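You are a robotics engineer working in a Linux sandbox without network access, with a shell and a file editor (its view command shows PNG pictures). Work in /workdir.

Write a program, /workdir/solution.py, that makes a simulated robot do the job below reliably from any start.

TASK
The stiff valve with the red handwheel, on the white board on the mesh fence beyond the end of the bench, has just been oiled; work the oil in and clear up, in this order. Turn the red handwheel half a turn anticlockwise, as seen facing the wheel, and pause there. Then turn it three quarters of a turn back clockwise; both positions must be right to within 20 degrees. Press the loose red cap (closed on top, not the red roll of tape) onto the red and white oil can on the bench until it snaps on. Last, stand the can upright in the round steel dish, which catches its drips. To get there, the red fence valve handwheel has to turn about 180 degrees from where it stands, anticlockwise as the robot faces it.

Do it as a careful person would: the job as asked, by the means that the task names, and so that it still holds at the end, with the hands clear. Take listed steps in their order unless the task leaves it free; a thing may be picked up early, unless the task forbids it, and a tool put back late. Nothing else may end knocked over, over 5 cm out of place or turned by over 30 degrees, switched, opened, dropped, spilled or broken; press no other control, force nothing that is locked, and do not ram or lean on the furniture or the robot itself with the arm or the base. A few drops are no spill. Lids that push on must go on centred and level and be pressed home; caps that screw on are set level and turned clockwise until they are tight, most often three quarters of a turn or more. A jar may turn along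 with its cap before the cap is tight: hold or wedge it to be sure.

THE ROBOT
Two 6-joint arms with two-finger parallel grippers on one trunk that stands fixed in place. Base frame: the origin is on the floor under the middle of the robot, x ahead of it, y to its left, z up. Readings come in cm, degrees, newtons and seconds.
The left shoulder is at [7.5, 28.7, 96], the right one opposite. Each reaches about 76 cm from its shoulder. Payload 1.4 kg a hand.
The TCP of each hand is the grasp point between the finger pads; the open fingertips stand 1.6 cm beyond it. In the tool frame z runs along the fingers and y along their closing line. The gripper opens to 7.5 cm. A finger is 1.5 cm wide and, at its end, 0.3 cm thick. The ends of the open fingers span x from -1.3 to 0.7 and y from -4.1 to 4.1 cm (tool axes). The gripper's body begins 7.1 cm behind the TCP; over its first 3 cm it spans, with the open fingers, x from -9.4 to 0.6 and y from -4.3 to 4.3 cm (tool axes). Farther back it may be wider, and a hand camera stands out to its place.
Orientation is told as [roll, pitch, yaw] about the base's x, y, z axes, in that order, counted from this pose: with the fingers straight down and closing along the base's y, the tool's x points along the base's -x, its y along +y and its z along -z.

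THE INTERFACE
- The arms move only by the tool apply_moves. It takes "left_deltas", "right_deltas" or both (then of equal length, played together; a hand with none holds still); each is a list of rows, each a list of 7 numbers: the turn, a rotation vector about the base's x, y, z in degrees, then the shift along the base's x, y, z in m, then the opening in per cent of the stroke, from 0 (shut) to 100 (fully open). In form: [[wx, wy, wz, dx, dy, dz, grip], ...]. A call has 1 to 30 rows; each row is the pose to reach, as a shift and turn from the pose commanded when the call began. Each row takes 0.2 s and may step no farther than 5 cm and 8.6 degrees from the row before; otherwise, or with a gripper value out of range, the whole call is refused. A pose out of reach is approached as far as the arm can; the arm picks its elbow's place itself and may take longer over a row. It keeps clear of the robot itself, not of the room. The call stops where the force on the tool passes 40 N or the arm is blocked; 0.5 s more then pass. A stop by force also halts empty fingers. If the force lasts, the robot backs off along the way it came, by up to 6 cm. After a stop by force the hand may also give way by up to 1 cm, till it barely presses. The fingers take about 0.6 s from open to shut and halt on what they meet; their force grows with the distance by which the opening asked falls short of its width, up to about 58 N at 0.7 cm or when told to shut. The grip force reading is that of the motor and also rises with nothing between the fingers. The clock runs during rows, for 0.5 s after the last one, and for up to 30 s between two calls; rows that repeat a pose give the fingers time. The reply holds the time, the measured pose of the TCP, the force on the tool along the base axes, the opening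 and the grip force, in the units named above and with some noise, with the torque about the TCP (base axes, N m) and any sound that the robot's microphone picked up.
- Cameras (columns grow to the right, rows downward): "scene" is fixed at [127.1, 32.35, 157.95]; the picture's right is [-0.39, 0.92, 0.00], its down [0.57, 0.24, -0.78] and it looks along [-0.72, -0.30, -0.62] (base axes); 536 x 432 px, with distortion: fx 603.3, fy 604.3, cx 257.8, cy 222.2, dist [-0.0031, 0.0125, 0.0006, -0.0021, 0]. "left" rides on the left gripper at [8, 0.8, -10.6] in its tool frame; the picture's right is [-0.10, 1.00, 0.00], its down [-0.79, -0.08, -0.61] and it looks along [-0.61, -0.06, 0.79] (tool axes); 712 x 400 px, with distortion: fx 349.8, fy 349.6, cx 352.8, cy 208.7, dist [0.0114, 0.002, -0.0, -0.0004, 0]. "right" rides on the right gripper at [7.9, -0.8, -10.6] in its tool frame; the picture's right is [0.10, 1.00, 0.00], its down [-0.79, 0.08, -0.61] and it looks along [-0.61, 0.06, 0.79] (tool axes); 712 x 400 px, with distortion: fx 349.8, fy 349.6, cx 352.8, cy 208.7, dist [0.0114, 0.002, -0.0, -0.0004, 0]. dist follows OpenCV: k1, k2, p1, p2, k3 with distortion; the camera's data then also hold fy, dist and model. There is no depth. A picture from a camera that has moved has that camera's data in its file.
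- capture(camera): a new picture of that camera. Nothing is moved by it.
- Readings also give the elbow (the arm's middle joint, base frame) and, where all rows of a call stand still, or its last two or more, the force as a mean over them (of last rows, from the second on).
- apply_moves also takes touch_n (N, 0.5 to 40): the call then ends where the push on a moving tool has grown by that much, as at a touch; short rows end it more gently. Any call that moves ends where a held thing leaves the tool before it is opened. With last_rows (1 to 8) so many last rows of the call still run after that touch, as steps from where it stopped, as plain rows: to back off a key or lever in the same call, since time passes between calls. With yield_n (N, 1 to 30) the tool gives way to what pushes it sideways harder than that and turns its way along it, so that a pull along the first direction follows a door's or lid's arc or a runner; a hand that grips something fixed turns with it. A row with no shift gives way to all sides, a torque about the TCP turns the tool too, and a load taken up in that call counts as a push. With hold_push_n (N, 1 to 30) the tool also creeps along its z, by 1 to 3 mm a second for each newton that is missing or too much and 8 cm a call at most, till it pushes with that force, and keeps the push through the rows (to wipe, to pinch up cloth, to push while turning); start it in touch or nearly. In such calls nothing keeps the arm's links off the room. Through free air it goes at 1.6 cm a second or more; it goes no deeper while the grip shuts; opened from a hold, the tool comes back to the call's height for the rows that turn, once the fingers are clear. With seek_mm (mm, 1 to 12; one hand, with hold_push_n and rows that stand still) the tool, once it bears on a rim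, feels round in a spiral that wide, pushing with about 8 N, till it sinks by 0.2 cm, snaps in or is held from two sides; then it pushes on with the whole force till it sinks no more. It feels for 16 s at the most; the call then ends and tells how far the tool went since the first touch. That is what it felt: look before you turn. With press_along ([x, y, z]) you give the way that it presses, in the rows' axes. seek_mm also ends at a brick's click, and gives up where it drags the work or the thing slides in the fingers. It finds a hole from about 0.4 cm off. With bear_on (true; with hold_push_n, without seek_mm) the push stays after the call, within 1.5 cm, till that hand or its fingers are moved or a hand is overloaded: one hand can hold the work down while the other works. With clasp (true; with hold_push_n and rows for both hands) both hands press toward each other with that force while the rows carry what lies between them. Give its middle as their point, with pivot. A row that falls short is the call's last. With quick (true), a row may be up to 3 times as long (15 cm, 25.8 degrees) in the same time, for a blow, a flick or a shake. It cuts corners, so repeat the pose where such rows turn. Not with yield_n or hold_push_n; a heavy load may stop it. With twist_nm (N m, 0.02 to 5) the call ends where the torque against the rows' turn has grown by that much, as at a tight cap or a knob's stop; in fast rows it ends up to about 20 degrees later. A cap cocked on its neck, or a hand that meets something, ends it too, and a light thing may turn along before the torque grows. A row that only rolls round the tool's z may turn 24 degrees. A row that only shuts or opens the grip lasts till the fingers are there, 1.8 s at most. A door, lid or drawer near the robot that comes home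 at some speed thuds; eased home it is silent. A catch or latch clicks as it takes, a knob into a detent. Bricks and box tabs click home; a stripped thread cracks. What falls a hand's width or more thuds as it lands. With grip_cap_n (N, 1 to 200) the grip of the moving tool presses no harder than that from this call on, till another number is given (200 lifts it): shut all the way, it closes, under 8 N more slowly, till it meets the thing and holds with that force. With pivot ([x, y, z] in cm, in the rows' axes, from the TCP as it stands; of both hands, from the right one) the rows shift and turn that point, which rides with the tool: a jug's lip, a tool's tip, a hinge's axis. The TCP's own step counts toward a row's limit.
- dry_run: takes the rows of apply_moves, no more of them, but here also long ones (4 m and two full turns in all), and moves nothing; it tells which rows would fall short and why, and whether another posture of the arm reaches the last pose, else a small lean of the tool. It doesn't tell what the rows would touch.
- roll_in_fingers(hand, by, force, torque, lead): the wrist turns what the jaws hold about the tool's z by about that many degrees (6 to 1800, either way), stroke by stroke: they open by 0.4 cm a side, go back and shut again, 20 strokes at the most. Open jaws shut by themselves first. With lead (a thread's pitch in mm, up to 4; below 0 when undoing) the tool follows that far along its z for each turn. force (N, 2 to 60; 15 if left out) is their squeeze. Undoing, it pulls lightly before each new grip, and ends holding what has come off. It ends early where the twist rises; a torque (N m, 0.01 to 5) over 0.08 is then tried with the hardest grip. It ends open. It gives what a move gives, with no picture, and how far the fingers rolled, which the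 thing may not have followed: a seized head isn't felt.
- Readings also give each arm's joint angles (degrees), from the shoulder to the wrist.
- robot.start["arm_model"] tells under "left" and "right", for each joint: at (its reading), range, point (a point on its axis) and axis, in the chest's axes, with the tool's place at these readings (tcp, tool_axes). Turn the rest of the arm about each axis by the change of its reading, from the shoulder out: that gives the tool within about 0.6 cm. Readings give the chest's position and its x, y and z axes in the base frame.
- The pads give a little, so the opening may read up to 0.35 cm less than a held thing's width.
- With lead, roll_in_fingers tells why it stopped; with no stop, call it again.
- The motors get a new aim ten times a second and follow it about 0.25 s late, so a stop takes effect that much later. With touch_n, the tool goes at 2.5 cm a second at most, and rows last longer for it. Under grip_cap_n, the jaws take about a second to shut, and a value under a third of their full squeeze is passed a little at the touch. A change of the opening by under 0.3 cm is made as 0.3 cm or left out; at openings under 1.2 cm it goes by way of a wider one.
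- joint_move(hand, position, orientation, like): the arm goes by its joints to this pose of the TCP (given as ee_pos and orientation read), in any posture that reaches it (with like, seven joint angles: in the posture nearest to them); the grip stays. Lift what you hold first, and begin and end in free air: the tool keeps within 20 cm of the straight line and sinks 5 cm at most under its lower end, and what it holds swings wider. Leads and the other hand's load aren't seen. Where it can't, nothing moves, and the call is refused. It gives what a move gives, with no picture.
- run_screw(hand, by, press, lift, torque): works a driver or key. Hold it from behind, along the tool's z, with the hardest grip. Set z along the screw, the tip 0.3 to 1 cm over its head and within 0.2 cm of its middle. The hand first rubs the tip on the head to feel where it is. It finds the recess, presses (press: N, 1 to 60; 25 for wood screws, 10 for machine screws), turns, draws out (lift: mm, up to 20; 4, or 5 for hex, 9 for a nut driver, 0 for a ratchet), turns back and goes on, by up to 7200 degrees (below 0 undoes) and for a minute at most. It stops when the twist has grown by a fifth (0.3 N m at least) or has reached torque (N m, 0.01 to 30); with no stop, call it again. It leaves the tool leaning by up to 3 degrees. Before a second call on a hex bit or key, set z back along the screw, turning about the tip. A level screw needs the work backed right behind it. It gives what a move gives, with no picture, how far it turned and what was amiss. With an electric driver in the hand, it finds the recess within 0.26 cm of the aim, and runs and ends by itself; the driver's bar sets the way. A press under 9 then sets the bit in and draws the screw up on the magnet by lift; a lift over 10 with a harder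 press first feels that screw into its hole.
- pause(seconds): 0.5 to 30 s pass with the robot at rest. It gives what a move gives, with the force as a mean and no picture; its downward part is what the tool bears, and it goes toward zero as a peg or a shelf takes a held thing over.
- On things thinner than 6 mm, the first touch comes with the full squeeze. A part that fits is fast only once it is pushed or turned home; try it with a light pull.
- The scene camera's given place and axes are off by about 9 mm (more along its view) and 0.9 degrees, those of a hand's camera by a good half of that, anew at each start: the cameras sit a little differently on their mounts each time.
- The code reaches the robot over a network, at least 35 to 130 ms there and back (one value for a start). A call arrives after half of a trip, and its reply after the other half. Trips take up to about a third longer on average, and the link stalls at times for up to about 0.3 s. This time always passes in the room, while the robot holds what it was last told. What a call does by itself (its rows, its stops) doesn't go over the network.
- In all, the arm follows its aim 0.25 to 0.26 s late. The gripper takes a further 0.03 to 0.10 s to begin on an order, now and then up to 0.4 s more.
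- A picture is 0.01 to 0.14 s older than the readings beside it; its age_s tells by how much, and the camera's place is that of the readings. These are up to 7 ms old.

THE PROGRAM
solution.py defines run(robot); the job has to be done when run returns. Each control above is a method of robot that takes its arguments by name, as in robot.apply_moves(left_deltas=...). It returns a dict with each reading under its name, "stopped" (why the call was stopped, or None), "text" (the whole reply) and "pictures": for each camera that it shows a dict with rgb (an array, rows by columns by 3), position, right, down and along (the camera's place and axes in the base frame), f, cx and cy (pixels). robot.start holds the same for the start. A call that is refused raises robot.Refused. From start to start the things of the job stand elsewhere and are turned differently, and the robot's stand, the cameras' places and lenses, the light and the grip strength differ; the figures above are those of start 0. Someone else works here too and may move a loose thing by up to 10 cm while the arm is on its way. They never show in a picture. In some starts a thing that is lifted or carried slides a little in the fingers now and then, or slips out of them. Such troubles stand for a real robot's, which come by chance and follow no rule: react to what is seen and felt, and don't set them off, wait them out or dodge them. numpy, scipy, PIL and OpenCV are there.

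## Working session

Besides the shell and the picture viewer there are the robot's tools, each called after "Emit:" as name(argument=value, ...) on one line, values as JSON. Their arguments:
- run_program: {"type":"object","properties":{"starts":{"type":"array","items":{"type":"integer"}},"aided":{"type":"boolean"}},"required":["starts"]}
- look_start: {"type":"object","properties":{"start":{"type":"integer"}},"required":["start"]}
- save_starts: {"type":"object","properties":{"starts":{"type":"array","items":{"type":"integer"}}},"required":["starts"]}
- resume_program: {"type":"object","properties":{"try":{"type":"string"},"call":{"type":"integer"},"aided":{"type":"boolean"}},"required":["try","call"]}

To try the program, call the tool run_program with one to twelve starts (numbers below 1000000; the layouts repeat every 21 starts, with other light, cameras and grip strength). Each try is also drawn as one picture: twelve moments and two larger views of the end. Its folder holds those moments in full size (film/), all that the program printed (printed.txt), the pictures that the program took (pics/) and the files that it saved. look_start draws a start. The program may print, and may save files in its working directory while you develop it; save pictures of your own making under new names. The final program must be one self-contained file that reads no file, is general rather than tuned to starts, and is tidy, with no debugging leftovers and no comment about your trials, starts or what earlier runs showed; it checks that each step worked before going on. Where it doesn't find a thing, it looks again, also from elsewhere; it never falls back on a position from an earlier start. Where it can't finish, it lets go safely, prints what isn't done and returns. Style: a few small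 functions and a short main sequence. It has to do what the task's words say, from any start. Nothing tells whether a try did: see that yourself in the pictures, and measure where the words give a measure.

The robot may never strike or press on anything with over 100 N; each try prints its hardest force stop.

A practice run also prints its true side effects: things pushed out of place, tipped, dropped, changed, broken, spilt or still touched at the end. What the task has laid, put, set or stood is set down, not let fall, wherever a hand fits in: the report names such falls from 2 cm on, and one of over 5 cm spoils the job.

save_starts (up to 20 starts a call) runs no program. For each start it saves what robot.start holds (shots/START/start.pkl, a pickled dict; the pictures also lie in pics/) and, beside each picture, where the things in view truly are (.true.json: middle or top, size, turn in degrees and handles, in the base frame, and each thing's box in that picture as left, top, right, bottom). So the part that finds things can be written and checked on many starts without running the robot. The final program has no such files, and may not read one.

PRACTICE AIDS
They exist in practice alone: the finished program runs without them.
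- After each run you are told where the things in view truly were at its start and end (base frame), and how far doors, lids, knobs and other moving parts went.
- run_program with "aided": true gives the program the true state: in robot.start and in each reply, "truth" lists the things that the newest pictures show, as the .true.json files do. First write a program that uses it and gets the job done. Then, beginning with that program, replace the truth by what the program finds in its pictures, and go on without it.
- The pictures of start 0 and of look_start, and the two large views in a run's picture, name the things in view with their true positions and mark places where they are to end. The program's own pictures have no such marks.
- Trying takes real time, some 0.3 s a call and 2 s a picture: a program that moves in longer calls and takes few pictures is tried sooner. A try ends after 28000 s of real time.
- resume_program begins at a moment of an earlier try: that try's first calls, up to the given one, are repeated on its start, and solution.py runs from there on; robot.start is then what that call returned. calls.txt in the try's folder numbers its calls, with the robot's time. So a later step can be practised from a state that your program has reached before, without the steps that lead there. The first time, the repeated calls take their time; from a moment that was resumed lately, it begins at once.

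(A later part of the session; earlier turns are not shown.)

```bash
cd /workdir; cat src/2_vision.py
```

```text
# ---------------------------------------------------------------- pictures

class View:
    """A picture without distortion, with the camera's place and axes (right, down, along)."""

    def __init__(self, picture):
        self.K = np.array([[picture["f"], 0, picture["cx"]], [0, picture.get("fy", picture["f"]), picture["cy"]], [0, 0, 1]])
        rgb = np.ascontiguousarray(picture["rgb"])
        maps = cv2.initUndistortRectifyMap(self.K, np.array(picture.get("dist", np.zeros(5)), float), None, self.K,
                                           rgb.shape[1::-1], cv2.CV_32FC1)
        self.rgb = cv2.remap(rgb, *maps, cv2.INTER_LINEAR, borderMode=cv2.BORDER_REPLICATE).astype(np.float32)
        self.grey = self.rgb.mean(2)
        self.place = np.array(picture["position"], float)
        self.axes = Rotation.from_matrix(np.c_[picture["right"], picture["down"], picture["along"]]).as_matrix()
        self.hidden = np.ones(self.grey.shape, bool)
        self.hidden[4:-4, 4:-4] = False
        white = np.median(self.rgb[self.grey >= np.median(self.grey)], 0)
        r, g, b = cv2.split(cv2.GaussianBlur(self.rgb, (0, 0), .8) * (white[1] / white))
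        self.red = (r - g - 1.5 * np.maximum(g - b, 0)) / (r + 12) > .25

    def pixels(self, points):
        c = (points - self.place) @ (self.axes @ self.K.T)
        return np.clip(c[..., :2] / np.maximum(c[..., 2:], 1e-3), -2000, 2000)

    def rays(self, pixels):
        return np.insert(np.asarray(pixels, float), 2, 1, -1) @ np.linalg.inv(self.K).T @ self.axes.T

    def on_plane(self, pixels, point, normal=UP):
        rays = self.rays(pixels)
        return self.place + rays * ((point - self.place) @ normal / (rays @ normal))[..., None]

    def covered(self, points):
        """The pixels that the convex body with these corners covers."""
        mask = np.zeros(self.grey.shape, np.uint8)
        cv2.fillConvexPoly(mask, cv2.convexHull(self.pixels(points).round().astype(np.int32)), 1)
        return mask > 0

    def edges(self, blur, hidden=False):
        """For each pixel, the doubled direction of the gradient as a vector no longer than 1."""
        image = cv2.GaussianBlur(np.sqrt(self.rgb + 5), (0, 0), blur)
        gx, gy = cv2.Sobel(image, -1, 1, 0) / 8, cv2.Sobel(image, -1, 0, 1) / 8
        xx, yy, xy = (gx * gx).mean(2), (gy * gy).mean(2), (gx * gy).mean(2)
        scale = cv2.dilate(xx + yy, np.ones((int(2 * blur) * 2 + 1,) * 2)) + (.1 / blur) ** 2
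        return np.dstack([xx - yy, 2 * xy]) * (~(self.hidden | hidden) / scale)[..., None]

    def red_blobs(self):
        red = cv2.morphologyEx((self.red & ~self.hidden).astype(np.uint8), cv2.MORPH_OPEN, np.ones((3, 3)))
        count, labels, stats, _ = cv2.connectedComponentsWithStats(red)
        return [labels == i for i in range(1, count) if stats[i, cv2.CC_STAT_AREA] >= 100]

    def outline(self, blob, skip=(0, 0)):
        """Sub-pixel points on a blob's outer edge, where it isn't hidden and doesn't face along skip."""
        contours = cv2.findContours(blob.astype(np.uint8), cv2.RETR_EXTERNAL, cv2.CHAIN_APPROX_NONE)[0]
        points = max(contours, key=len)[:, 0].astype(float)
        along = np.roll(points, -3, 0) - np.roll(points, 3, 0)
        across = along[:, ::-1] * [-1, 1] / (np.linalg.norm(along, axis=1, keepdims=True) + 1e-6)
        steps = np.arange(-3.5, 3.6, .25)
        probes = points[:, None] + across[:, None] * steps[:, None]
        colours = sample(cv2.GaussianBlur((self.rgb / 64) ** 2.2, (0, 0), .7), probes)
        slope = np.linalg.norm(colours[:, 4:] - colours[:, :-4], axis=2) ** 4 + 1e-15
        points += across * (slope @ steps[2:-2] / slope.sum(1))[:, None]
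        return points[(sample(~self.hidden, probes).min(1) > .99) & (across @ skip < .4)]


def sample(image, pixels):
    """The image's values at an n x m array of pixels; 0 outside it."""
    image, pixels = image.astype(np.float32), pixels.astype(np.float32)
    return np.concatenate([cv2.remap(image, pixels[i:i + 30000], None, cv2.INTER_LINEAR)
                           for i in range(0, len(pixels), 30000)])


def grown(mask, pixels):
    return cv2.dilate(mask.astype(np.uint8), np.ones((2 * pixels + 1,) * 2)) > 0


def grid(middle, half, step):
    ticks = [m + step * np.arange(-int(h / step), int(h / step) + 1) for m, h in zip(middle, half)]
    return np.stack(np.meshgrid(*ticks, indexing="ij"), -1)


def room_axes(view, headings):
    """The three directions that most straight lines of the picture follow, starting from level guesses."""
    lines = cv2.createLineSegmentDetector().detect((255 * (view.grey / 255) ** .6).astype(np.uint8))[0].reshape(-1, 2, 2)
    length = np.linalg.norm(lines[:, 0] - lines[:, 1], axis=1)
    lines, weight = lines[length > 9], np.minimum(length[length > 9], 80)
    normals = np.cross(view.rays(lines[:, 0]), view.rays(lines[:, 1]))
    normals /= np.linalg.norm(normals, axis=1, keepdims=True)

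    def refined(axes):
        for width in np.radians([5, 5, 4, 4, 3, 3, 2, 2, 1.5, 1.5, 1, 1, 1]):
            nearest = axes.T[np.abs(normals @ axes).argmin(1)]
            miss, A = (normals * nearest).sum(1), np.cross(nearest, normals)
            w = weight * np.exp(-.5 * (miss / width) ** 2)
            axes = rotation(np.degrees(np.linalg.solve(A.T @ (A * w[:, None]) + 5 * np.eye(3), -A.T @ (w * miss)))) @ axes
        return w.sum() * (axes[2, 2] > np.cos(np.radians(12))), axes

    return max((refined(rotation(h * UP)) for h in headings), key=lambda fit: fit[0])[1]


def fingertip(grey, guess):
    """The topmost pixel of the dark finger that stands under the guessed pixel."""
    u, v = np.round(guess).astype(int)
    box = cv2.GaussianBlur(grey, (0, 0), .7)[v - 40:v + 75, u - 60:u + 60]
    finger = np.percentile(box[-20:], 20)
    dark = (box < finger + .3 * (np.median(box[:35]) - finger)).astype(np.uint8)
    dark = cv2.morphologyEx(dark, cv2.MORPH_OPEN, cv2.getStructuringElement(cv2.MORPH_ELLIPSE, (5, 5)))
    labels = cv2.connectedComponents(dark)[1]
    y, x = np.nonzero(labels == np.bincount(labels[-20:][dark[-20:] > 0], minlength=2).argmax())
    return (u - 60 + x[y < y.min() + 4].mean(), v - 40 + y.min()) if len(y) else guess


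class Hand(Arm):
    """An arm with its camera, whose pictures are levelled by the room's lines and tied to the fingertips."""
    TIPS = np.array([[.65, -3.88, 1.5], [.65, 3.88, 1.5]])
    FINGER = np.array([(.75, 0, 1.55), (.75, .35, 1.55), (-.3, 0, 1.6), (-1.4, 0, .3), (.9, 0, -6.5),
                       (.9, 2.2, -6.5), (-8, 0, -6.5), (-8, 2.2, -6.5), (-3, 2.9, -4.5)])
    RAIL = np.array([(x, y, z) for x in (.9, -5) for y in (-6, 6) for z in (-6.2, -9)])

    def __init__(self, link, side, room):
        super().__init__(link, side)
        self.room = room
        view = View(link.start["pictures"][side])
        self.backdrops = [view.grey]
        self.tcp_in_camera = (self.p - view.place) @ view.axes
        self.bias = np.zeros(3)  # from where a survey puts things to where this hand finds them
        self.low_down = False  # among the things on the bench
        self.origin = None  # the pose in which it took what it carries

    def holds(self):
        return self.opening == 0 and 6 < self.width < 6.9

    def above(self, p):
        """The point over p from which the hand passes over everything on the bench."""
        return np.r_[p[:2], BENCH + 23 + self.bias[2]]

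    def calibrate(self, view):
        """Finds the TCP from the open fingertips, which alone stay dark in all pictures."""
        self.backdrops.append(view.grey)
        tips = self.p + self.TIPS @ self.R.T
        seen = [fingertip(np.max(self.backdrops, 0), guess) for guess in view.pixels(tips)]
        fit = least_squares(lambda shift: (view.pixels(tips + shift) - seen).ravel(), np.zeros(3))
        if np.abs(fit.fun).max() < 3.5 and np.linalg.norm(fit.x) < 1.8:
            self.tcp_in_camera = (self.p + fit.x - view.place) @ view.axes

    def look(self):
        return self.levelled(self.link.view(self.side))

    def levelled(self, view):
        if len(self.backdrops) < 4 and self.width > 7.4:
            self.calibrate(view)
        turn = rotation(self.room * UP) @ room_axes(view, self.room + np.array([-4, 0, 4])).T
        if np.linalg.norm(rotvec(turn)) < 12:
            self.slack = self.R.T @ turn @ self.R
        view.tool = self.R @ self.slack
        view.axes = view.tool @ self.R.T @ view.axes
        view.place = self.p - view.axes @ self.tcp_in_camera
        finger = self.FINGER + [0, self.width / 2, 0]
        for part in (finger, finger * [1, -1, 1], self.RAIL):
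            view.hidden |= grown(view.covered(self.p + part @ view.tool.T), 4)
        return view


# ---------------------------------------------------------------- finding the things

BENCH = 72.  # height of its top
CAP_HEIGHT, CAP_ON_CAN, CAN_HEIGHT, CAN_RADIUS = 4.6, 15.3, 16.2, 3.3  # CAP_ON_CAN: cap's middle over the can's foot
DISH_HEIGHT, DISH_FLOOR, DISH_RADIUS = 4.2, 1.4, 7.35
CAP_SHAPE = np.vstack([[r * ahead(a) + (h - CAP_HEIGHT / 2) * UP for a in np.arange(0, 360, 7.5)]
                       for r, h in [(3.3, 0), (3.3, 4.25), (3.2, 4.48), (2.95, 4.57)]])

Wheel = namedtuple("Wheel", "middle axis lobes match")
Cap = namedtuple("Cap", "middle axes match")


def fit_wheel(view, blob, axis):
    """Fits a six-lobed wheel on a level axis; lobes is their angle, anticlockwise as one faces it."""
    edge = view.outline(blob)
    if len(edge) < 40 or (view.rays(edge) @ axis).min() < .25:
        return None
    right = np.cross(axis, UP)
    flat = (view.on_plane(edge, view.place + axis, axis) - view.place) @ (right + 1j * UP)
    slant = flat.mean()

    def misses(x):
        z = flat * x[2] - x[0] - 1j * x[1]
        angle, thickness = 6 * (np.angle(z) - x[3]), .25 * np.abs((z.conj() * slant).real / z)
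        return np.abs(z) - thickness - 2.31 * (1 + .081 * np.cos(angle) + .024 * np.cos(2 * angle))

    distance = 2.31 / np.abs(flat - slant).mean()
    start, pixel = [slant.real * distance, slant.imag * distance, distance], distance * (1 + abs(slant) ** 2) / view.K[0, 0]
    fit = min((least_squares(misses, start + [angle], loss="cauchy", f_scale=2 * pixel, max_nfev=30)
               for angle in np.radians([0, 20, 40])), key=lambda fit: fit.cost)
    x, y, distance, angle = fit.x
    middle = view.place + x * right + y * UP + distance * axis
    close = np.abs(fit.fun) < min(.05 + 1.2 * pixel, .25)
    sectors = set(np.angle(flat * distance - x - 1j * y, deg=True)[close] // 15)
    red_hub = sample(view.red, view.pixels(middle + CAP_SHAPE[None, :48] * .15)).mean()
    return Wheel(middle, axis, np.degrees(angle), len(sectors) / 24 * close.mean() * (red_hub < .7))


def find_wheel(view, axes, base):
    """The red handwheel within an arm's length of base, or None."""
    fits = [fit_wheel(view, blob, axis) for blob in view.red_blobs() for axis in axes]
    fits = [w for w in fits if w and w.match > .45 and np.linalg.norm(w.middle - base) < 80]
    return max(fits, key=lambda w: w.match, default=None)


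def fit_cap(view, blob, middle, axes, free, rim=True):
    """Fits the cap to a red blob; free tells which of x, y, z and its two tilts may change.

    Without rim its lower edge is left out, which the can may hide or mirror."""
    edge = view.outline(blob, unit(view.pixels(middle - UP) - view.pixels(middle)) * (not rim))[::2]
    if len(edge) < 12:
        return None

    def pose(x):
        change = np.zeros(6)
        change[free] = x
        return middle + change[:3], axes @ rotation(change[3:])

    def corners(x):
        at, turned = pose(x)
        return at + CAP_SHAPE @ turned.T

    def misses(x):
        pixels = view.pixels(corners(x))
        hull = pixels[cv2.convexHull(pixels.astype(np.float32), returnPoints=False)[:, 0]]
        out = (np.roll(hull, -1, 0) - hull)[:, ::-1] * [1, -1]
        out /= np.linalg.norm(out, axis=1, keepdims=True) + 1e-9
        return np.r_[(edge @ out.T - (hull * out).sum(1)).max(1), .25 * x]

    x = np.zeros(len(free))
    for scale in (10, 3, 1):
        x = least_squares(misses, x, loss="cauchy", f_scale=scale, max_nfev=20).x
    drawn, lowest = view.covered(corners(x)), corners(x)[:48]
    counted = ~view.hidden & (rim | ~view.covered(np.vstack([lowest - 1.5 * UP, lowest + UP])))
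    overlap = (drawn & blob)[counted].sum() / max((drawn | blob)[counted].sum(), 1)
    return Cap(*pose(x), overlap * (np.abs(misses(x)) < 2).mean())


def cap_near(view, middle, axes=np.eye(3), tilts=False):
    """The cap in a close view, about where it is expected, or None."""
    expected = view.covered(middle + CAP_SHAPE @ axes.T)
    blob = max(view.red_blobs(), key=lambda blob: (blob & expected).sum(), default=None)
    if blob is None or not (blob & expected).any():
        return None
    cap = fit_cap(view, blob, middle, axes, [0, 1, 2, 3, 4] if tilts else [0, 1, 2], rim=tilts)
    return cap if cap and cap.match > .5 else None


def caps_at(view, height):
    """All red blobs that look like an upright cap with its middle at this height."""
    for blob in view.red_blobs():
        middle = view.on_plane(np.argwhere(blob).mean(0)[::-1], height * UP)
        if (middle - view.place) @ view.axes[:, 2] > 8 and np.linalg.norm(middle[:2]) < 95:
            cap = fit_cap(view, blob, middle, np.eye(3), [0, 1])
            if cap and cap.match > .5:
                yield cap


def ring(radius, height, first, last, count):
    """Line pieces of a turned thing: radius, height, angle from the eye's side, and their rates."""
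    return lambda eye: [(radius, height, a, 0, 0, 1) for a in np.radians(np.linspace(first, last, count))]


def spokes(radius, height):
    return lambda eye: [(radius, height, a, 1, 0, 0) for a in np.radians(np.arange(0, 360, 30))]


def flanks(profile, step):
    """The pieces of a turned profile's two outlines, for an eye at (distance, height)."""
    def pieces(eye):
        for (r0, h0), (r1, h1) in zip(profile, profile[1:]):
            count = int(np.hypot(r1 - r0, h1 - h0) / step) + 1
            for t in (np.arange(count) + .5) / count:
                r, h = r0 + (r1 - r0) * t, h0 + (h1 - h0) * t
                cosine = (r + (r0 - r1) / (h1 - h0) * (h - eye[1])) / eye[0]
                angle, shows = np.arccos(np.clip(cosine, -1, 1)), np.abs(cosine) < 1
                yield from ((r, h, side * angle, (r1 - r0) * shows, (h1 - h0) * shows, 0) for side in (-1, 1))
    return pieces


CAN_TOP = [flanks([(3.22, 9), (3.22, 12.5)], .45), flanks([(3.22, 12.5), (3.12, 13), (2.56, 13.95), (1.95, 14.57)], .3),
           ring(3.22, 12.5, -70, 70, 17), ring(3.12, 13, -60, 60, 9), ring(1.53, 14.8, -70, 70, 7), ring(1.31, 14.92, -80, 80, 5)]
CAN_LINES = CAN_TOP + [flanks([(3.25, .5), (3.25, 9)], .7), ring(3.25, .05, -70, 70, 13), ring(3.25, 1.3, -70, 70, 7)]
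DISH_LINES = [ring(DISH_RADIUS, 4.15, -175, 175, 36), ring(6.65, .35, 115, 245, 12), spokes(1.5, .3), spokes(2.8, .3)]


def line_pixels(view, lines, feet):
    """Where the lines of a turned thing on each of these feet show, and their directions there."""
    to_eye = view.place - feet
    eye = np.linalg.norm(to_eye[:, :2], axis=1), to_eye[:, 2]
    r, h, a, dr, dh, da = np.transpose([np.broadcast_arrays(*piece, eye[0])[:6] for line in lines for piece in line(eye)], (1, 2, 0))
    a = a + np.arctan2(to_eye[:, 1:2], to_eye[:, :1])
    c, s = np.cos(a), np.sin(a)
    points = feet[:, None] + np.stack([r * c, r * s, h], -1)
    pixels = view.pixels(points)
    return pixels, view.pixels(points + .01 * np.stack([dr * c - da * s, dr * s + da * c, dh], -1)) - pixels


def line_match(view, edges, lines, feet):
    pixels, along = line_pixels(view, lines, feet)
    along = (along @ [1, 1j]) ** 2
    return -(sample(edges, pixels) @ [1, -1j] * along / (np.abs(along) + 1e-12)).real.mean(1)


def can_match(view, feet):
    """How well the can's lines, and the red band at its foot, fit on each of these feet."""
    band, label, bench = (sample(view.red & ~view.hidden, line_pixels(view, [ring(r, h, -55, 55, 9)], feet)[0]).mean(1)
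                          for r, h in ((3.3, .6), (3.3, 3.2), (4.3, 0)))
    return line_match(view, view.edges(1.3), CAN_LINES, feet) * band * (1 - label ** 2) * (1 - bench) - .02


def dish_match(view, feet):
    return line_match(view, view.edges(1.7), DISH_LINES, feet) - .1


def fused(sightings):
    """One place from (view, place, weight) sightings, each surer across its line of sight than along it."""
    A, b = np.zeros((3, 3)), np.zeros(3)
    for view, place, weight in sightings:
        sight = ahead(bearing(place - view.place))
        trust = weight * (np.eye(3) - .8 * np.outer(sight, sight))
        A, b = A + trust, b + trust @ place
    return np.linalg.solve(A, b)


def locate(views, match, least):
    """The one spot on the bench that the views together support, or None."""
    feet = grid([56, 20, BENCH], [28, 42, 0], .5)[:, :, 0]
    maps = [np.maximum(match(view, feet.reshape(-1, 3)), 0).reshape(feet.shape[:2]) for view in views]
    support = sum(cv2.dilate(m, np.ones((7, 7))) for m in maps)
    best = (support + .3 * cv2.blur(sum(maps), (5, 5))).argmax()
    off = apart(feet, feet.reshape(-1, 3)[best])
    if support.max() < max(least, 1.5 * support[off > 7].max()):
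        return None
    near = off < 3
    return fused((view, feet[near][m[near].argmax()], m[near].max()) for view, m in zip(views, maps))


def locate_cap(views, heights):
    """The middle of the upright cap, at one of these heights, or None."""
    seen = [(view, cap.middle, cap.match ** 2) for view in views for height in heights for cap in caps_at(view, height)]
    groups = [[other for other in seen if np.linalg.norm(other[1] - one[1]) < 4] for one in seen]
    best = max(groups, key=lambda group: sum(weight for _, _, weight in group), default=[])
    return fused(best) if sum(weight for _, _, weight in best) > .5 else None


def bench_edge(views, spot, outward):
    """A point of the first long straight edge that lies this way from a spot on the bench, or None."""
    steps, along = np.arange(4, 30, .25), np.cross(outward, UP)
    points = spot + steps[:, None, None] * outward + np.arange(-8, 8.5, .5)[:, None] * along
    support = 0
    for view in views:
        pixels = view.pixels(points)
        way = ((view.pixels(points + .01 * along) - pixels) @ [1, 1j]) ** 2
        match = -(sample(view.edges(1.3), pixels) @ [1, -1j] * way / (np.abs(way) + 1e-12)).real.mean(1)
        support = support + cv2.dilate(np.maximum(match - .2, 0), np.ones((7, 1)))[:, 0]
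    return spot + (steps[support > .5].min() + 1) * outward if support.max() > .5 else None


def bare(views, points):
    """Which of these n x m points of the bench's top show as plain surface in some view."""
    plain = False
    for view in views:
        image = cv2.GaussianBlur(np.log(view.grey + 10), (0, 0), 1.2)
        busy = np.hypot(cv2.Sobel(image, -1, 1, 0), cv2.Sobel(image, -1, 0, 1)) > .2
        plain = plain | (sample(~grown(busy | view.hidden | view.red, 2), view.pixels(points)) > .9)
    return plain


def rim_over_tcp(view, tcp):
    """How high over the TCP the cap's rim shows on the can between the fingers."""
    heights, heading = np.arange(-5, 4, .1), bearing(view.tool[:, 2])
    front = np.array([.3 * ahead(heading) - CAN_RADIUS * ahead(heading + a) for a in range(-20, 21, 5)])
    red = sample(view.red, view.pixels(tcp + heights[:, None, None] * UP + front)).mean(1) > .6
    return heights[np.convolve(red, np.ones(7), "valid").argmax()]


def can_near(view, guess, within):
    """The can's foot, from its top in a close view, or None; of like fits the one nearer the guess wins."""
    foot, red = guess, grown(view.red, 3)
    for blur, across, along, step in ((3, 1, 1, 3), (1.2, .17, 1.3, 1), (1, .035, .14, .4)):
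        sight = foot + 13 * UP - view.place
        pixel, side = np.linalg.norm(sight) / view.K[0, 0], unit(np.cross(sight, UP))
        halves = np.maximum(within / pixel * np.array([across, across, along / 4]), 3 * step)
        feet = foot + grid(np.zeros(3), halves, step).reshape(-1, 3) * pixel @ [side, np.cross(side, unit(sight)), 4 * unit(sight)]
        match = line_match(view, view.edges(blur, red), CAN_TOP, feet)
        best = (match - .02 * np.minimum(((feet - guess) ** 2).sum(1), 6)).argmax()
        foot = feet[best]
    return foot if match[best] > .27 else None
```

```bash
cd /workdir; cat src/3_job.py
```

```text
# ---------------------------------------------------------------- the workplace

LOOKOUTS = {  # TCP, heading and dip of poses from which a hand's camera sees the fence or the bench
    "fence": [([30, -26, 96], -35, 80), ([28, -30, 92], -50, 65), ([30, -22, 92], -20, 68)],
    "left": [([32, 26, 106], -12, 70), ([40, 36, 104], -30, 68), ([34, 16, 104], 8, 70)],
    "right": [([35, -10, 105], 50, 60), ([46, -18, 102], 58, 64), ([32, -8, 103], 35, 64)],
}


def lookout(hand, name, turn=0):
    p, heading, dip = LOOKOUTS[name][turn % len(LOOKOUTS[name])]
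    hand.swing(np.array(p, float), leaning(heading, dip))


class Cell:
    """The two hands, and where the cap's middle and the feet of can and dish were last seen."""

    def __init__(self, robot):
        self.link = Link(robot)
        self.room = bearing(room_axes(View(robot.start["pictures"]["scene"]), range(0, 90, 10))[:, 0])
        self.directions = [ahead(self.room + turn) for turn in (0, 90, 180, 270)]
        self.left, self.right = self.hands = [Hand(self.link, side, self.room) for side in ("left", "right")]
        self.cap = self.can = self.dish = None
        self.tolerance = 2.5  # a thing seen farther than this from its place has been moved
        self.edges = []  # of the bench: a point and the way out
        self.marks = [180, 180 - 270]  # the wheel's angles still to be reached, anticlockwise from where it stood
        self.turned, self.lobes, self.stroke = 0., None, 0.
        self.in_dish = False

    def views(self):
        scene = self.link.view("scene")
        scene.axes = rotation(self.room * UP) @ room_axes(scene, [self.room]).T @ scene.axes
        return [scene] + [hand.look() for hand in self.hands]

    def find(self, name, views):
        if name == "cap":
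            return locate_cap(views, [BENCH + CAP_HEIGHT / 2, BENCH + CAP_ON_CAN])
        return locate(views, can_match, .12) if name == "can" else locate(views, dish_match, .2)

    def survey(self, *names):
        """Looks from one pair of lookouts after another till it has seen all these things."""
        views = []
        for turn in range(3):
            for hand in self.hands:
                lookout(hand, hand.side, turn)
            views += self.views()
            found = {name: self.find(name, views) for name in names}
            missing = [name for name in names if found[name] is None]
            if not missing:
                vars(self).update(found)
                return views
        raise Failed(f"the {missing[0]} is not to be seen")

    def moved(self, views, *names):
        """Notes and tells if one of these things is seen somewhere else."""
        for name in names:
            place = self.find(name, views)
            if place is not None and apart(place, getattr(self, name)) > self.tolerance:
                setattr(self, name, place)
                self.tolerance += .5  # so that views which merely disagree can't stall the job
                return True
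        return False

    def measure_bench(self, views):
        spot = np.r_[self.cap[:2], BENCH]
        edges = [(bench_edge(views, spot, way), way) for way in self.directions if way @ spot < -20]
        self.edges = [edge for edge in edges if edge[0] is not None] or self.edges


# ---------------------------------------------------------------- the valve

def wheel_pose(wheel, roll, back=0.):
    """The tool at the wheel, rolled clockwise about its axis; it comes from above, as the arm can't hold it level."""
    R = rotation(wheel.axis * (roll - 12)) @ leaning(bearing(wheel.axis), 43)
    return wheel.middle + R @ [.3, 0, .8 - back], R


def roll_about(hand, wheel, first, last):
    hand.through([wheel_pose(wheel, roll) for roll in np.linspace(first, last, 2 + int(abs(last - first) / 5))])


def see_wheel(hand, wheel):
    for _ in range(3):
        seen = find_wheel(hand.look(), [wheel.axis], hand.base)
        if seen and np.linalg.norm(seen.middle - wheel.middle) < 7:
            return seen
        hand.slide(hand.pose()[0] - hand.R[:, 2])
    raise Failed("the handwheel is lost from sight")


def approach_wheel(cell):
    hand = cell.right
    for turn in range(3):
        lookout(hand, "fence", turn)
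        wheel = find_wheel(hand.look(), cell.directions, hand.base)
        if wheel:
            break
    else:
        raise Failed("the handwheel is not to be seen")
    hand.swing(wheel_pose(wheel, 0, 10)[0] + 10 * UP, leaning(bearing(wheel.axis), 58))
    for back in (9, 4):
        hand.place(*wheel_pose(wheel, 0, back), within=.5)
        wheel = see_wheel(hand, wheel)
    hand.place(*wheel_pose(wheel, 0), within=.3)
    return wheel


def stroke_wheel(hand, wheel, stroke):
    roll_about(hand, wheel, 0, stroke / 2)
    hand.settle(.3)
    hand.grip(0)
    end = -stroke / 2 if 4.4 < hand.width < 5.6 else stroke / 2
    roll_about(hand, wheel, stroke / 2, end)
    hand.grip(100)
    roll_about(hand, wheel, end, 0)


def turn_wheel(cell, wheel, mark):
    """Turns the wheel to this angle in strokes short enough to follow its lobes."""
    for _ in range(16):
        wheel = see_wheel(cell.right, wheel)
        if cell.lobes is not None:
            cell.turned += (wheel.lobes - cell.lobes - .55 * cell.stroke + 30) % 60 - 30 + .55 * cell.stroke
        cell.lobes, cell.stroke, left = wheel.lobes, 0., mark - cell.turned
        if abs(left) < 5:
            return wheel
        cell.stroke = left / np.ceil(abs(left) / 50) + 2 * np.sign(left)
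        stroke_wheel(cell.right, wheel, cell.stroke)
    raise Failed("the handwheel doesn't follow the hand")


def work_valve(cell):
    hand, wheel = cell.right, approach_wheel(cell)
    try:
        while cell.marks:
            wheel = turn_wheel(cell, wheel, cell.marks[0])
            cell.link("pause", seconds=3)
            cell.marks.pop(0)
    finally:
        hand.grip(100)
        hand.slide(*wheel_pose(wheel, 0, 9))
        hand.slide(wheel_pose(wheel, 0, 10)[0] + 12 * UP, leaning(bearing(wheel.axis), 58))


# ---------------------------------------------------------------- grasping

def box(low, high):
    return np.stack(np.meshgrid(*[np.linspace(a, b, 2 + int((b - a) / 2)) for a, b in zip(low, high)]), -1).reshape(-1, 3)


HAND_SHAPE = np.vstack([box((-1.3, -4.3, -1), (.7, 4.3, 1.6)), box((-4, -5.3, -4), (.8, 5.3, -1)),
                        box((-8, -6.3, -7), (.9, 6.3, -4)), box((-9.4, -4.3, -26), (.6, 4.3, -7)),
                        box((0, -2, -15), (6, 2, -12)),
                        [(x, y, z) for x, z in ((9.7, -9.3), (6.3, -11.9), (11.1, -11.2), (7.8, -13.8)) for y in (-3, 0, 3)]])
Grasp = namedtuple("Grasp", "heading dip offset")  # offset: from the thing's middle to the TCP
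CAP_GRIPS = [(height, dip) for height in (.4, .9, 1.4) for dip in range(50, 7, -3)]
PRESS_GRIPS = [(.5, dip) for dip in range(60, 29, -3)]
CAPPED_GRIPS = [(-4, dip) for dip in (25, 21, 17)]  # heights count from where the cap's middle is or will be
UNCAPPED_GRIPS = [(-4, dip) for dip in range(47, 28, -3)]


def clearance(cell, points, posts):
    """The gap between these points and the bench or the posts (foot, radius, height)."""
    gaps = points[:, 2] - BENCH
    for spot, outward in cell.edges:
        gaps = np.maximum(gaps, (points - spot) @ outward - .7)
    for foot, radius, height in posts:
        gaps = np.minimum(gaps, np.maximum(apart(points, foot) - radius - 1.3, points[:, 2] - foot[2] - height - .5))
    return gaps.min()


def plan_grasp(cell, hand, middle, grips, posts=(), spare=.8, headings=None):
    """The best of these grips that is clear of the bench and the posts and in reach with some to spare, or None."""
    options, straight = [], bearing(middle - hand.base)
    for heading in headings or straight + np.arange(-30, 41, 10):
        way = ahead(heading)
        for height, dip in grips:
            R, offset = leaning(heading, dip), height * UP - .3 * way
            points = middle + offset + HAND_SHAPE @ R.T
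            gap = clearance(cell, np.vstack([points, points - 4 * way + .5 * UP]), posts)
            if gap > .5:
                options.append((min(gap, 2) + dip / 8 - abs(heading - straight) / 25 - height, Grasp(heading, dip, offset)))
    for _, grasp in sorted(options, key=lambda option: -option[0]):
        p, way = middle + hand.bias + grasp.offset, ahead(grasp.heading)
        stations = p + spare * ahead(straight), p + spare * ahead(straight) + 2 * UP, p - 4 * way, hand.above(p - 4 * way)
        if all(hand.joints(station, leaning(grasp.heading, grasp.dip)) is not None for station in stations):
            return grasp
    return None


def see_cap(hand, middle, way, R):
    """The cap's middle, as the hand finds it from close behind."""
    hand.place(middle - 5.8 * way + 3 * UP, R, within=.3)
    cap = cap_near(hand.look(), middle)
    if cap is None or apart(cap.middle, middle) > 3.5 or abs(cap.middle - middle)[2] > 4:
        raise Failed("the cap is not where it was")
    return cap.middle


def see_can(hand, middle, way, R):
    """Where the cap's middle belongs on the uncapped can, as the hand finds it from behind and above."""
    hand.place(middle - 8 * way + 4 * UP, R, within=.3)
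    foot = can_near(hand.look(), middle - CAP_ON_CAN * UP, 2.5)
    if foot is None:
        raise Failed("the can is not where it was")
    return foot + CAP_ON_CAN * UP


def take(cell, hand, middle, grasp, grips, see, watched):
    """Comes down behind a thing, moves in by sight and grips it."""
    if grasp is None:
        raise Failed(f"the {hand.side} hand can't get there")
    way, R = ahead(grasp.heading), leaning(grasp.heading, grasp.dip)
    hand.swing(hand.above(middle + hand.bias - 5 * way), R)
    if cell.moved(cell.views(), *watched):
        raise Failed("things have been moved")
    hand.low_down = True
    hand.bias = see(hand, middle + hand.bias, way, R) - middle
    grips = [grip for grip in grips if grip[1] <= grasp.dip]
    grasp = plan_grasp(cell, hand, middle, grips, spare=.3, headings=[grasp.heading])
    if grasp is None:
        raise Failed(f"the {hand.side} hand can't get there")
    p, R = middle + hand.bias + grasp.offset, leaning(grasp.heading, grasp.dip)
    hand.place(p - 4 * way + .5 * UP, R, within=.2)
    hand.place(p, R, speed=1)
    hand.grip(0, force=45)
    if not hand.holds():
        raise Failed("the grip missed")
    hand.origin = hand.p, R


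def bear_down(hand, force, done=lambda: False):
    """Lowers the hand step by step till what it holds bears on something with this force."""
    p, R = hand.pose()
    for _ in range(70):
        if hand.push >= force or done():
            return
        height = hand.p[2]
        goal = hand.solve(np.r_[p[:2], height], R @ hand.slack.T, hand.goal)[0]
        hand.trim = hand.trim + .3 * (goal - hand.q)
        hand.follow([goal], speed=1)
        hand.push += np.interp(height - hand.p[2], [.1, .5, 1], [max(.7, hand.push / 5), 0, -.5])
        if apart(hand.p, p) > 1.5 or not hand.holds():
            break
    raise Failed("nothing firm is felt underneath")


def set_down(hand):
    bear_down(hand, 2.5)
    withdraw(hand)


def withdraw(hand):
    """Opens the hand, draws it back and raises it over everything on the bench."""
    if hand.push:
        hand.push, hand.trim = 0., np.zeros(6)
        hand.follow([hand.q])
    hand.grip(100)
    p, R = hand.pose()
    p = p - 6 * R[:, 2]
    hand.slide(p, speed=1.5)
    hand.slide(np.maximum(p, hand.above(p)))
    hand.low_down, hand.origin = False, None


# ---------------------------------------------------------------- the can

def take_can(cell, grips, see):
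    hand, middle = cell.left, cell.can + CAP_ON_CAN * UP
    grasp = plan_grasp(cell, hand, middle, grips, [(cell.dish, DISH_RADIUS, DISH_HEIGHT)])
    take(cell, hand, middle, grasp, grips, see, ["can"])
    hand.push = -2.5  # bears the can's weight


def carry_can(cell, foot):
    """Moves the left hand's can, upright, till its foot is here."""
    hand, (p, R) = cell.left, cell.left.origin
    turn = bearing(foot - hand.base) - bearing(cell.can - hand.base)
    hand.place(p + foot - cell.can, rotation(turn * UP) @ R, within=.5)
    if not hand.holds():
        raise Failed("the can has slipped out")


def shift_can(cell, spot):
    take_can(cell, UNCAPPED_GRIPS, see_can)
    for foot in (cell.can + 2.5 * UP, spot + 2.5 * UP, spot + .8 * UP):
        carry_can(cell, foot)
    set_down(cell.left)


def carry_to_dish(cell):
    """Brings the gripped can just over the dish's floor; stops short of the rim if the can slides."""
    hand, foot = cell.left, cell.can
    for _ in range(6):
        carry_can(cell, foot + (DISH_HEIGHT + 2) * UP)
        views = cell.views()
        if rim_over_tcp(views[1], hand.p) < .5:
            return
        cell.moved(views, "dish")
        if apart(foot, cell.dish) < 1:
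            return carry_can(cell, foot + (DISH_FLOOR + 1) * UP)
        foot = cell.dish + 12 * (apart(foot, cell.dish) > 16) * unit(foot - cell.dish)
    raise Failed("the dish doesn't stay in one place")


def free_spots(cell, views):
    """Bare places on the bench that the can could be moved to, the nearest first."""
    spots = grid(cell.can, [18, 18, 0], 1.5).reshape(-1, 3)
    discs = spots[:, None] + [r * ahead(a) for r in (1.5, 3, 4.3) for a in range(0, 360, 20)]
    free = (bare(views, discs) | (apart(discs, cell.can) < CAN_RADIUS + 1.5)).mean(1) > .93
    free &= (apart(spots, cell.dish) > 13) & (apart(spots, cell.cap) > 10) & (apart(spots, cell.can) > 3)
    for spot, outward in cell.edges:
        free &= (spot - spots) @ outward > 5.5
    for t in np.arange(.2, 1, .2):
        between = cell.can + t * (spots - cell.can)
        free &= (apart(between, cell.dish) > 12) & (apart(between, cell.cap) > min(8, apart(cell.can, cell.cap)))
    return sorted(spots[free & (apart(spots, cell.left.base) < 66)], key=lambda spot: apart(spot, cell.can))


# ---------------------------------------------------------------- the cap

def seating_dips(hand, can, spare):
    """The dips at which the hand reaches over the can with this much to spare."""
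    way = bearing(can - hand.base)
    spots = [can + hand.bias + spare * ahead(way) + height * UP for height in (15.5, 21)]
    return {dip for dip in range(8, 51, 3) if all(hand.joints(spot, leaning(way, dip)) is not None for spot in spots)}


def plan_capping(cell, views):
    """A hand, its grasp of the cap, and the spot that the can must first be moved to, if any.

    Steep grips press best, and a stretched arm is least sure of its place."""
    spots = [None] + free_spots(cell, views)[:180:3]
    wishes = [(32, 2), (32, .8), (26, .8), (8, .8), (8, -.2), (8, -1.2)]  # flattest dip, reach to spare at the cap
    for spare_at_can, (flattest, spare), hand in product((2.4, .5), wishes, cell.hands):
        grips = [grip for grip in CAP_GRIPS if grip[1] >= flattest]
        for spot in spots if plan_grasp(cell, hand, cell.cap, grips, spare=spare) else []:
            can, radius = (cell.can, CAN_RADIUS) if spot is None else (spot, CAN_RADIUS + 1.8)
            dips = seating_dips(hand, can, spare_at_can)
            posts = [(can, radius, CAN_HEIGHT), (cell.dish, DISH_RADIUS, DISH_HEIGHT)]
            grasp = plan_grasp(cell, hand, cell.cap, [grip for grip in grips if grip[1] in dips], posts, spare)
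            if grasp:
                return hand, grasp, spot
    raise Failed("no hand can get at the cap")


def cap_in_hand(hand, view, held, tilts):
    """The gripped cap in the tool's axes, starting from how it was held before."""
    if not hand.holds():
        raise Failed("the cap has slipped out")
    cap = cap_near(view, hand.p + view.tool @ held.middle, view.tool @ held.axes, tilts)
    if cap is None or cap.match < .75:
        return held
    return Cap(view.tool.T @ (cap.middle - hand.p), view.tool.T @ cap.axes, cap.match)


def cap_pose(hand, held, middle):
    """The tool pose that holds the cap level with its middle here."""
    R = hand.pose()[1]
    R = rotation(np.degrees(np.cross(R @ held.axes[:, 2], UP))) @ R
    R = rotation((bearing(middle - hand.base) - bearing(R[:, 2])) * UP) @ R
    return middle - R @ held.middle, R


def sighting_pose(hand, view, held, can):
    """The tool pose from which the can's top shows in the strip of the picture that the gripped cap leaves free."""
    corners = view.pixels(hand.p + (held.middle + CAP_SHAPE @ held.axes.T) @ view.tool.T)
    sight = unit(view.rays([corners[:, 0].mean(), .55 * corners[:, 1].min()]))
    R = cap_pose(hand, held, can)[1]
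    return can + 13.2 * UP - R @ ((view.place + 25 * sight - hand.p) @ view.tool * [1, 0, 1]), R


def lift_cap(cell, hand):
    """Raises the gripped cap over everything; gives its pose in the tool's axes and a view of it."""
    (p, R), tool = hand.pose(), hand.R @ hand.slack
    held = Cap((cell.cap + hand.bias - hand.p) @ tool * [1, 0, 1], tool.T, 0)
    hand.slide(p + 2 * UP)
    hand.slide(hand.above(p - 4 * ahead(bearing(R[:, 2]))))
    view = hand.look()
    return cap_in_hand(hand, view, held, tilts=True), view


def sight_can(cell, hand, held, view):
    """Carries the cap to just behind the can; gives the cap's pose in the tool's axes and the can's foot."""
    for rise in (0, 1.5, -1.5, 0):
        p, R = sighting_pose(hand, view, held, cell.can + hand.bias)
        if apart(hand.p, p) > 2:
            hand.slide(hand.above(p), R)
        if cell.moved(cell.views(), "can"):
            hand.slide(hand.above(p))
            continue
        hand.place(p + rise * UP, R, within=.6)
        view = hand.look()
        held, can = cap_in_hand(hand, view, held, tilts=True), can_near(view, cell.can + hand.bias, 2.5)
        if can is not None:
            return held, can
    raise Failed("the can is not where it was")


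def seat_cap(hand, held, can):
    """Brings the gripped cap over the can's foot and lowers it on, centred and level."""
    p, R = cap_pose(hand, held, can + 20.5 * UP)
    if hand.p[2] < p[2]:
        hand.slide(np.r_[hand.pose()[0][:2], p[2]], R)
    hand.place(p, R, within=.5)
    hand.place(*cap_pose(hand, held, can + 17.8 * UP), within=.25, speed=1.2)
    view = hand.look()
    held, seen = cap_in_hand(hand, view, held, tilts=False), can_near(view, can, .5)
    can = can if seen is None else seen
    hand.place(*cap_pose(hand, held, can + 17 * UP))
    bear_down(hand, 4)
    if abs(hand.p[2] - cap_pose(hand, held, can + CAP_ON_CAN * UP)[0][2]) > 1.2:
        raise Failed("the cap doesn't sit on the can")


def press(hand):
    """Pushes harder and harder, till the cap is heard to snap on or the wrist can do no more."""
    hand.origin = None
    with suppress(Failed):
        bear_down(hand, 25, done=lambda: hand.link.snapped)
    withdraw(hand)


# ---------------------------------------------------------------- the job

def cap_can(cell):
    """Makes room for the hand, or else puts the cap on, or else presses it home."""
    views, hand = cell.survey("cap", "can", "dish"), cell.left
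    if cell.cap[2] > BENCH + 10:
        take(cell, hand, cell.cap, plan_grasp(cell, hand, cell.cap, PRESS_GRIPS), PRESS_GRIPS, see_cap, ["can"])
    else:
        cell.measure_bench(views)
        hand, grasp, spot = plan_capping(cell, views)
        if spot is not None:
            return shift_can(cell, spot)
        take(cell, hand, cell.cap, grasp, CAP_GRIPS, see_cap, ["cap", "can"])
        try:
            seat_cap(hand, *sight_can(cell, hand, *lift_cap(cell, hand)))
        except Failed:
            if not cell.link.snapped:
                raise
    press(hand)


def stand_in_dish(cell):
    """Sees that the capped can stands in the dish, or else stands it there."""
    cell.survey("cap", "dish")
    if cell.cap[2] < BENCH + 10:
        cell.link.snapped = False
        raise Failed("the cap has come off")
    cell.can = cell.cap - CAP_ON_CAN * UP
    cell.in_dish = apart(cell.can, cell.dish) < 4
    if not cell.in_dish:
        take_can(cell, CAPPED_GRIPS, see_cap)
        carry_to_dish(cell)
        set_down(cell.left)


def put_back(hand):
    """Stands what the hand carries where it was taken from."""
    p, R = hand.origin
    way = ahead(bearing(R[:, 2]))
    if apart(hand.p, p) > 2:
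        hand.push, hand.trim = min(hand.push, 0), np.zeros(6)
        hand.slide(hand.above(hand.pose()[0]))
        hand.slide(hand.above(p - 4 * way), R)
        hand.place(p - way + 4 * UP, within=.4)
    set_down(hand)


def let_go(hand):
    """Frees the hand in the gentlest way that works and takes it away from the things on the bench."""
    for way_out in (put_back, set_down, withdraw):
        if hand.low_down and (way_out is withdraw or hand.holds() and hand.origin):
            with suppress(Failed):
                way_out(hand)


def open_steps(cell):
    steps = [("turning the handwheel", work_valve, not cell.marks),
             ("capping the can", cap_can, cell.link.snapped),
             ("standing the can in the dish", stand_in_dish, cell.in_dish)]
    return {name: step for name, step, done in steps if not done}


def run(robot):
    cell = Cell(robot)
    for _ in range(16):
        for step in list(open_steps(cell).values())[:1]:
            try:
                step(cell)
            except (Failed, ValueError, cv2.error) as why:
                print(f"Starting over: {why}.")
                for hand in cell.hands:
                    let_go(hand)
    print("Not done: " + ", ".join(open_steps(cell)) if open_steps(cell) else "All done.")
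```

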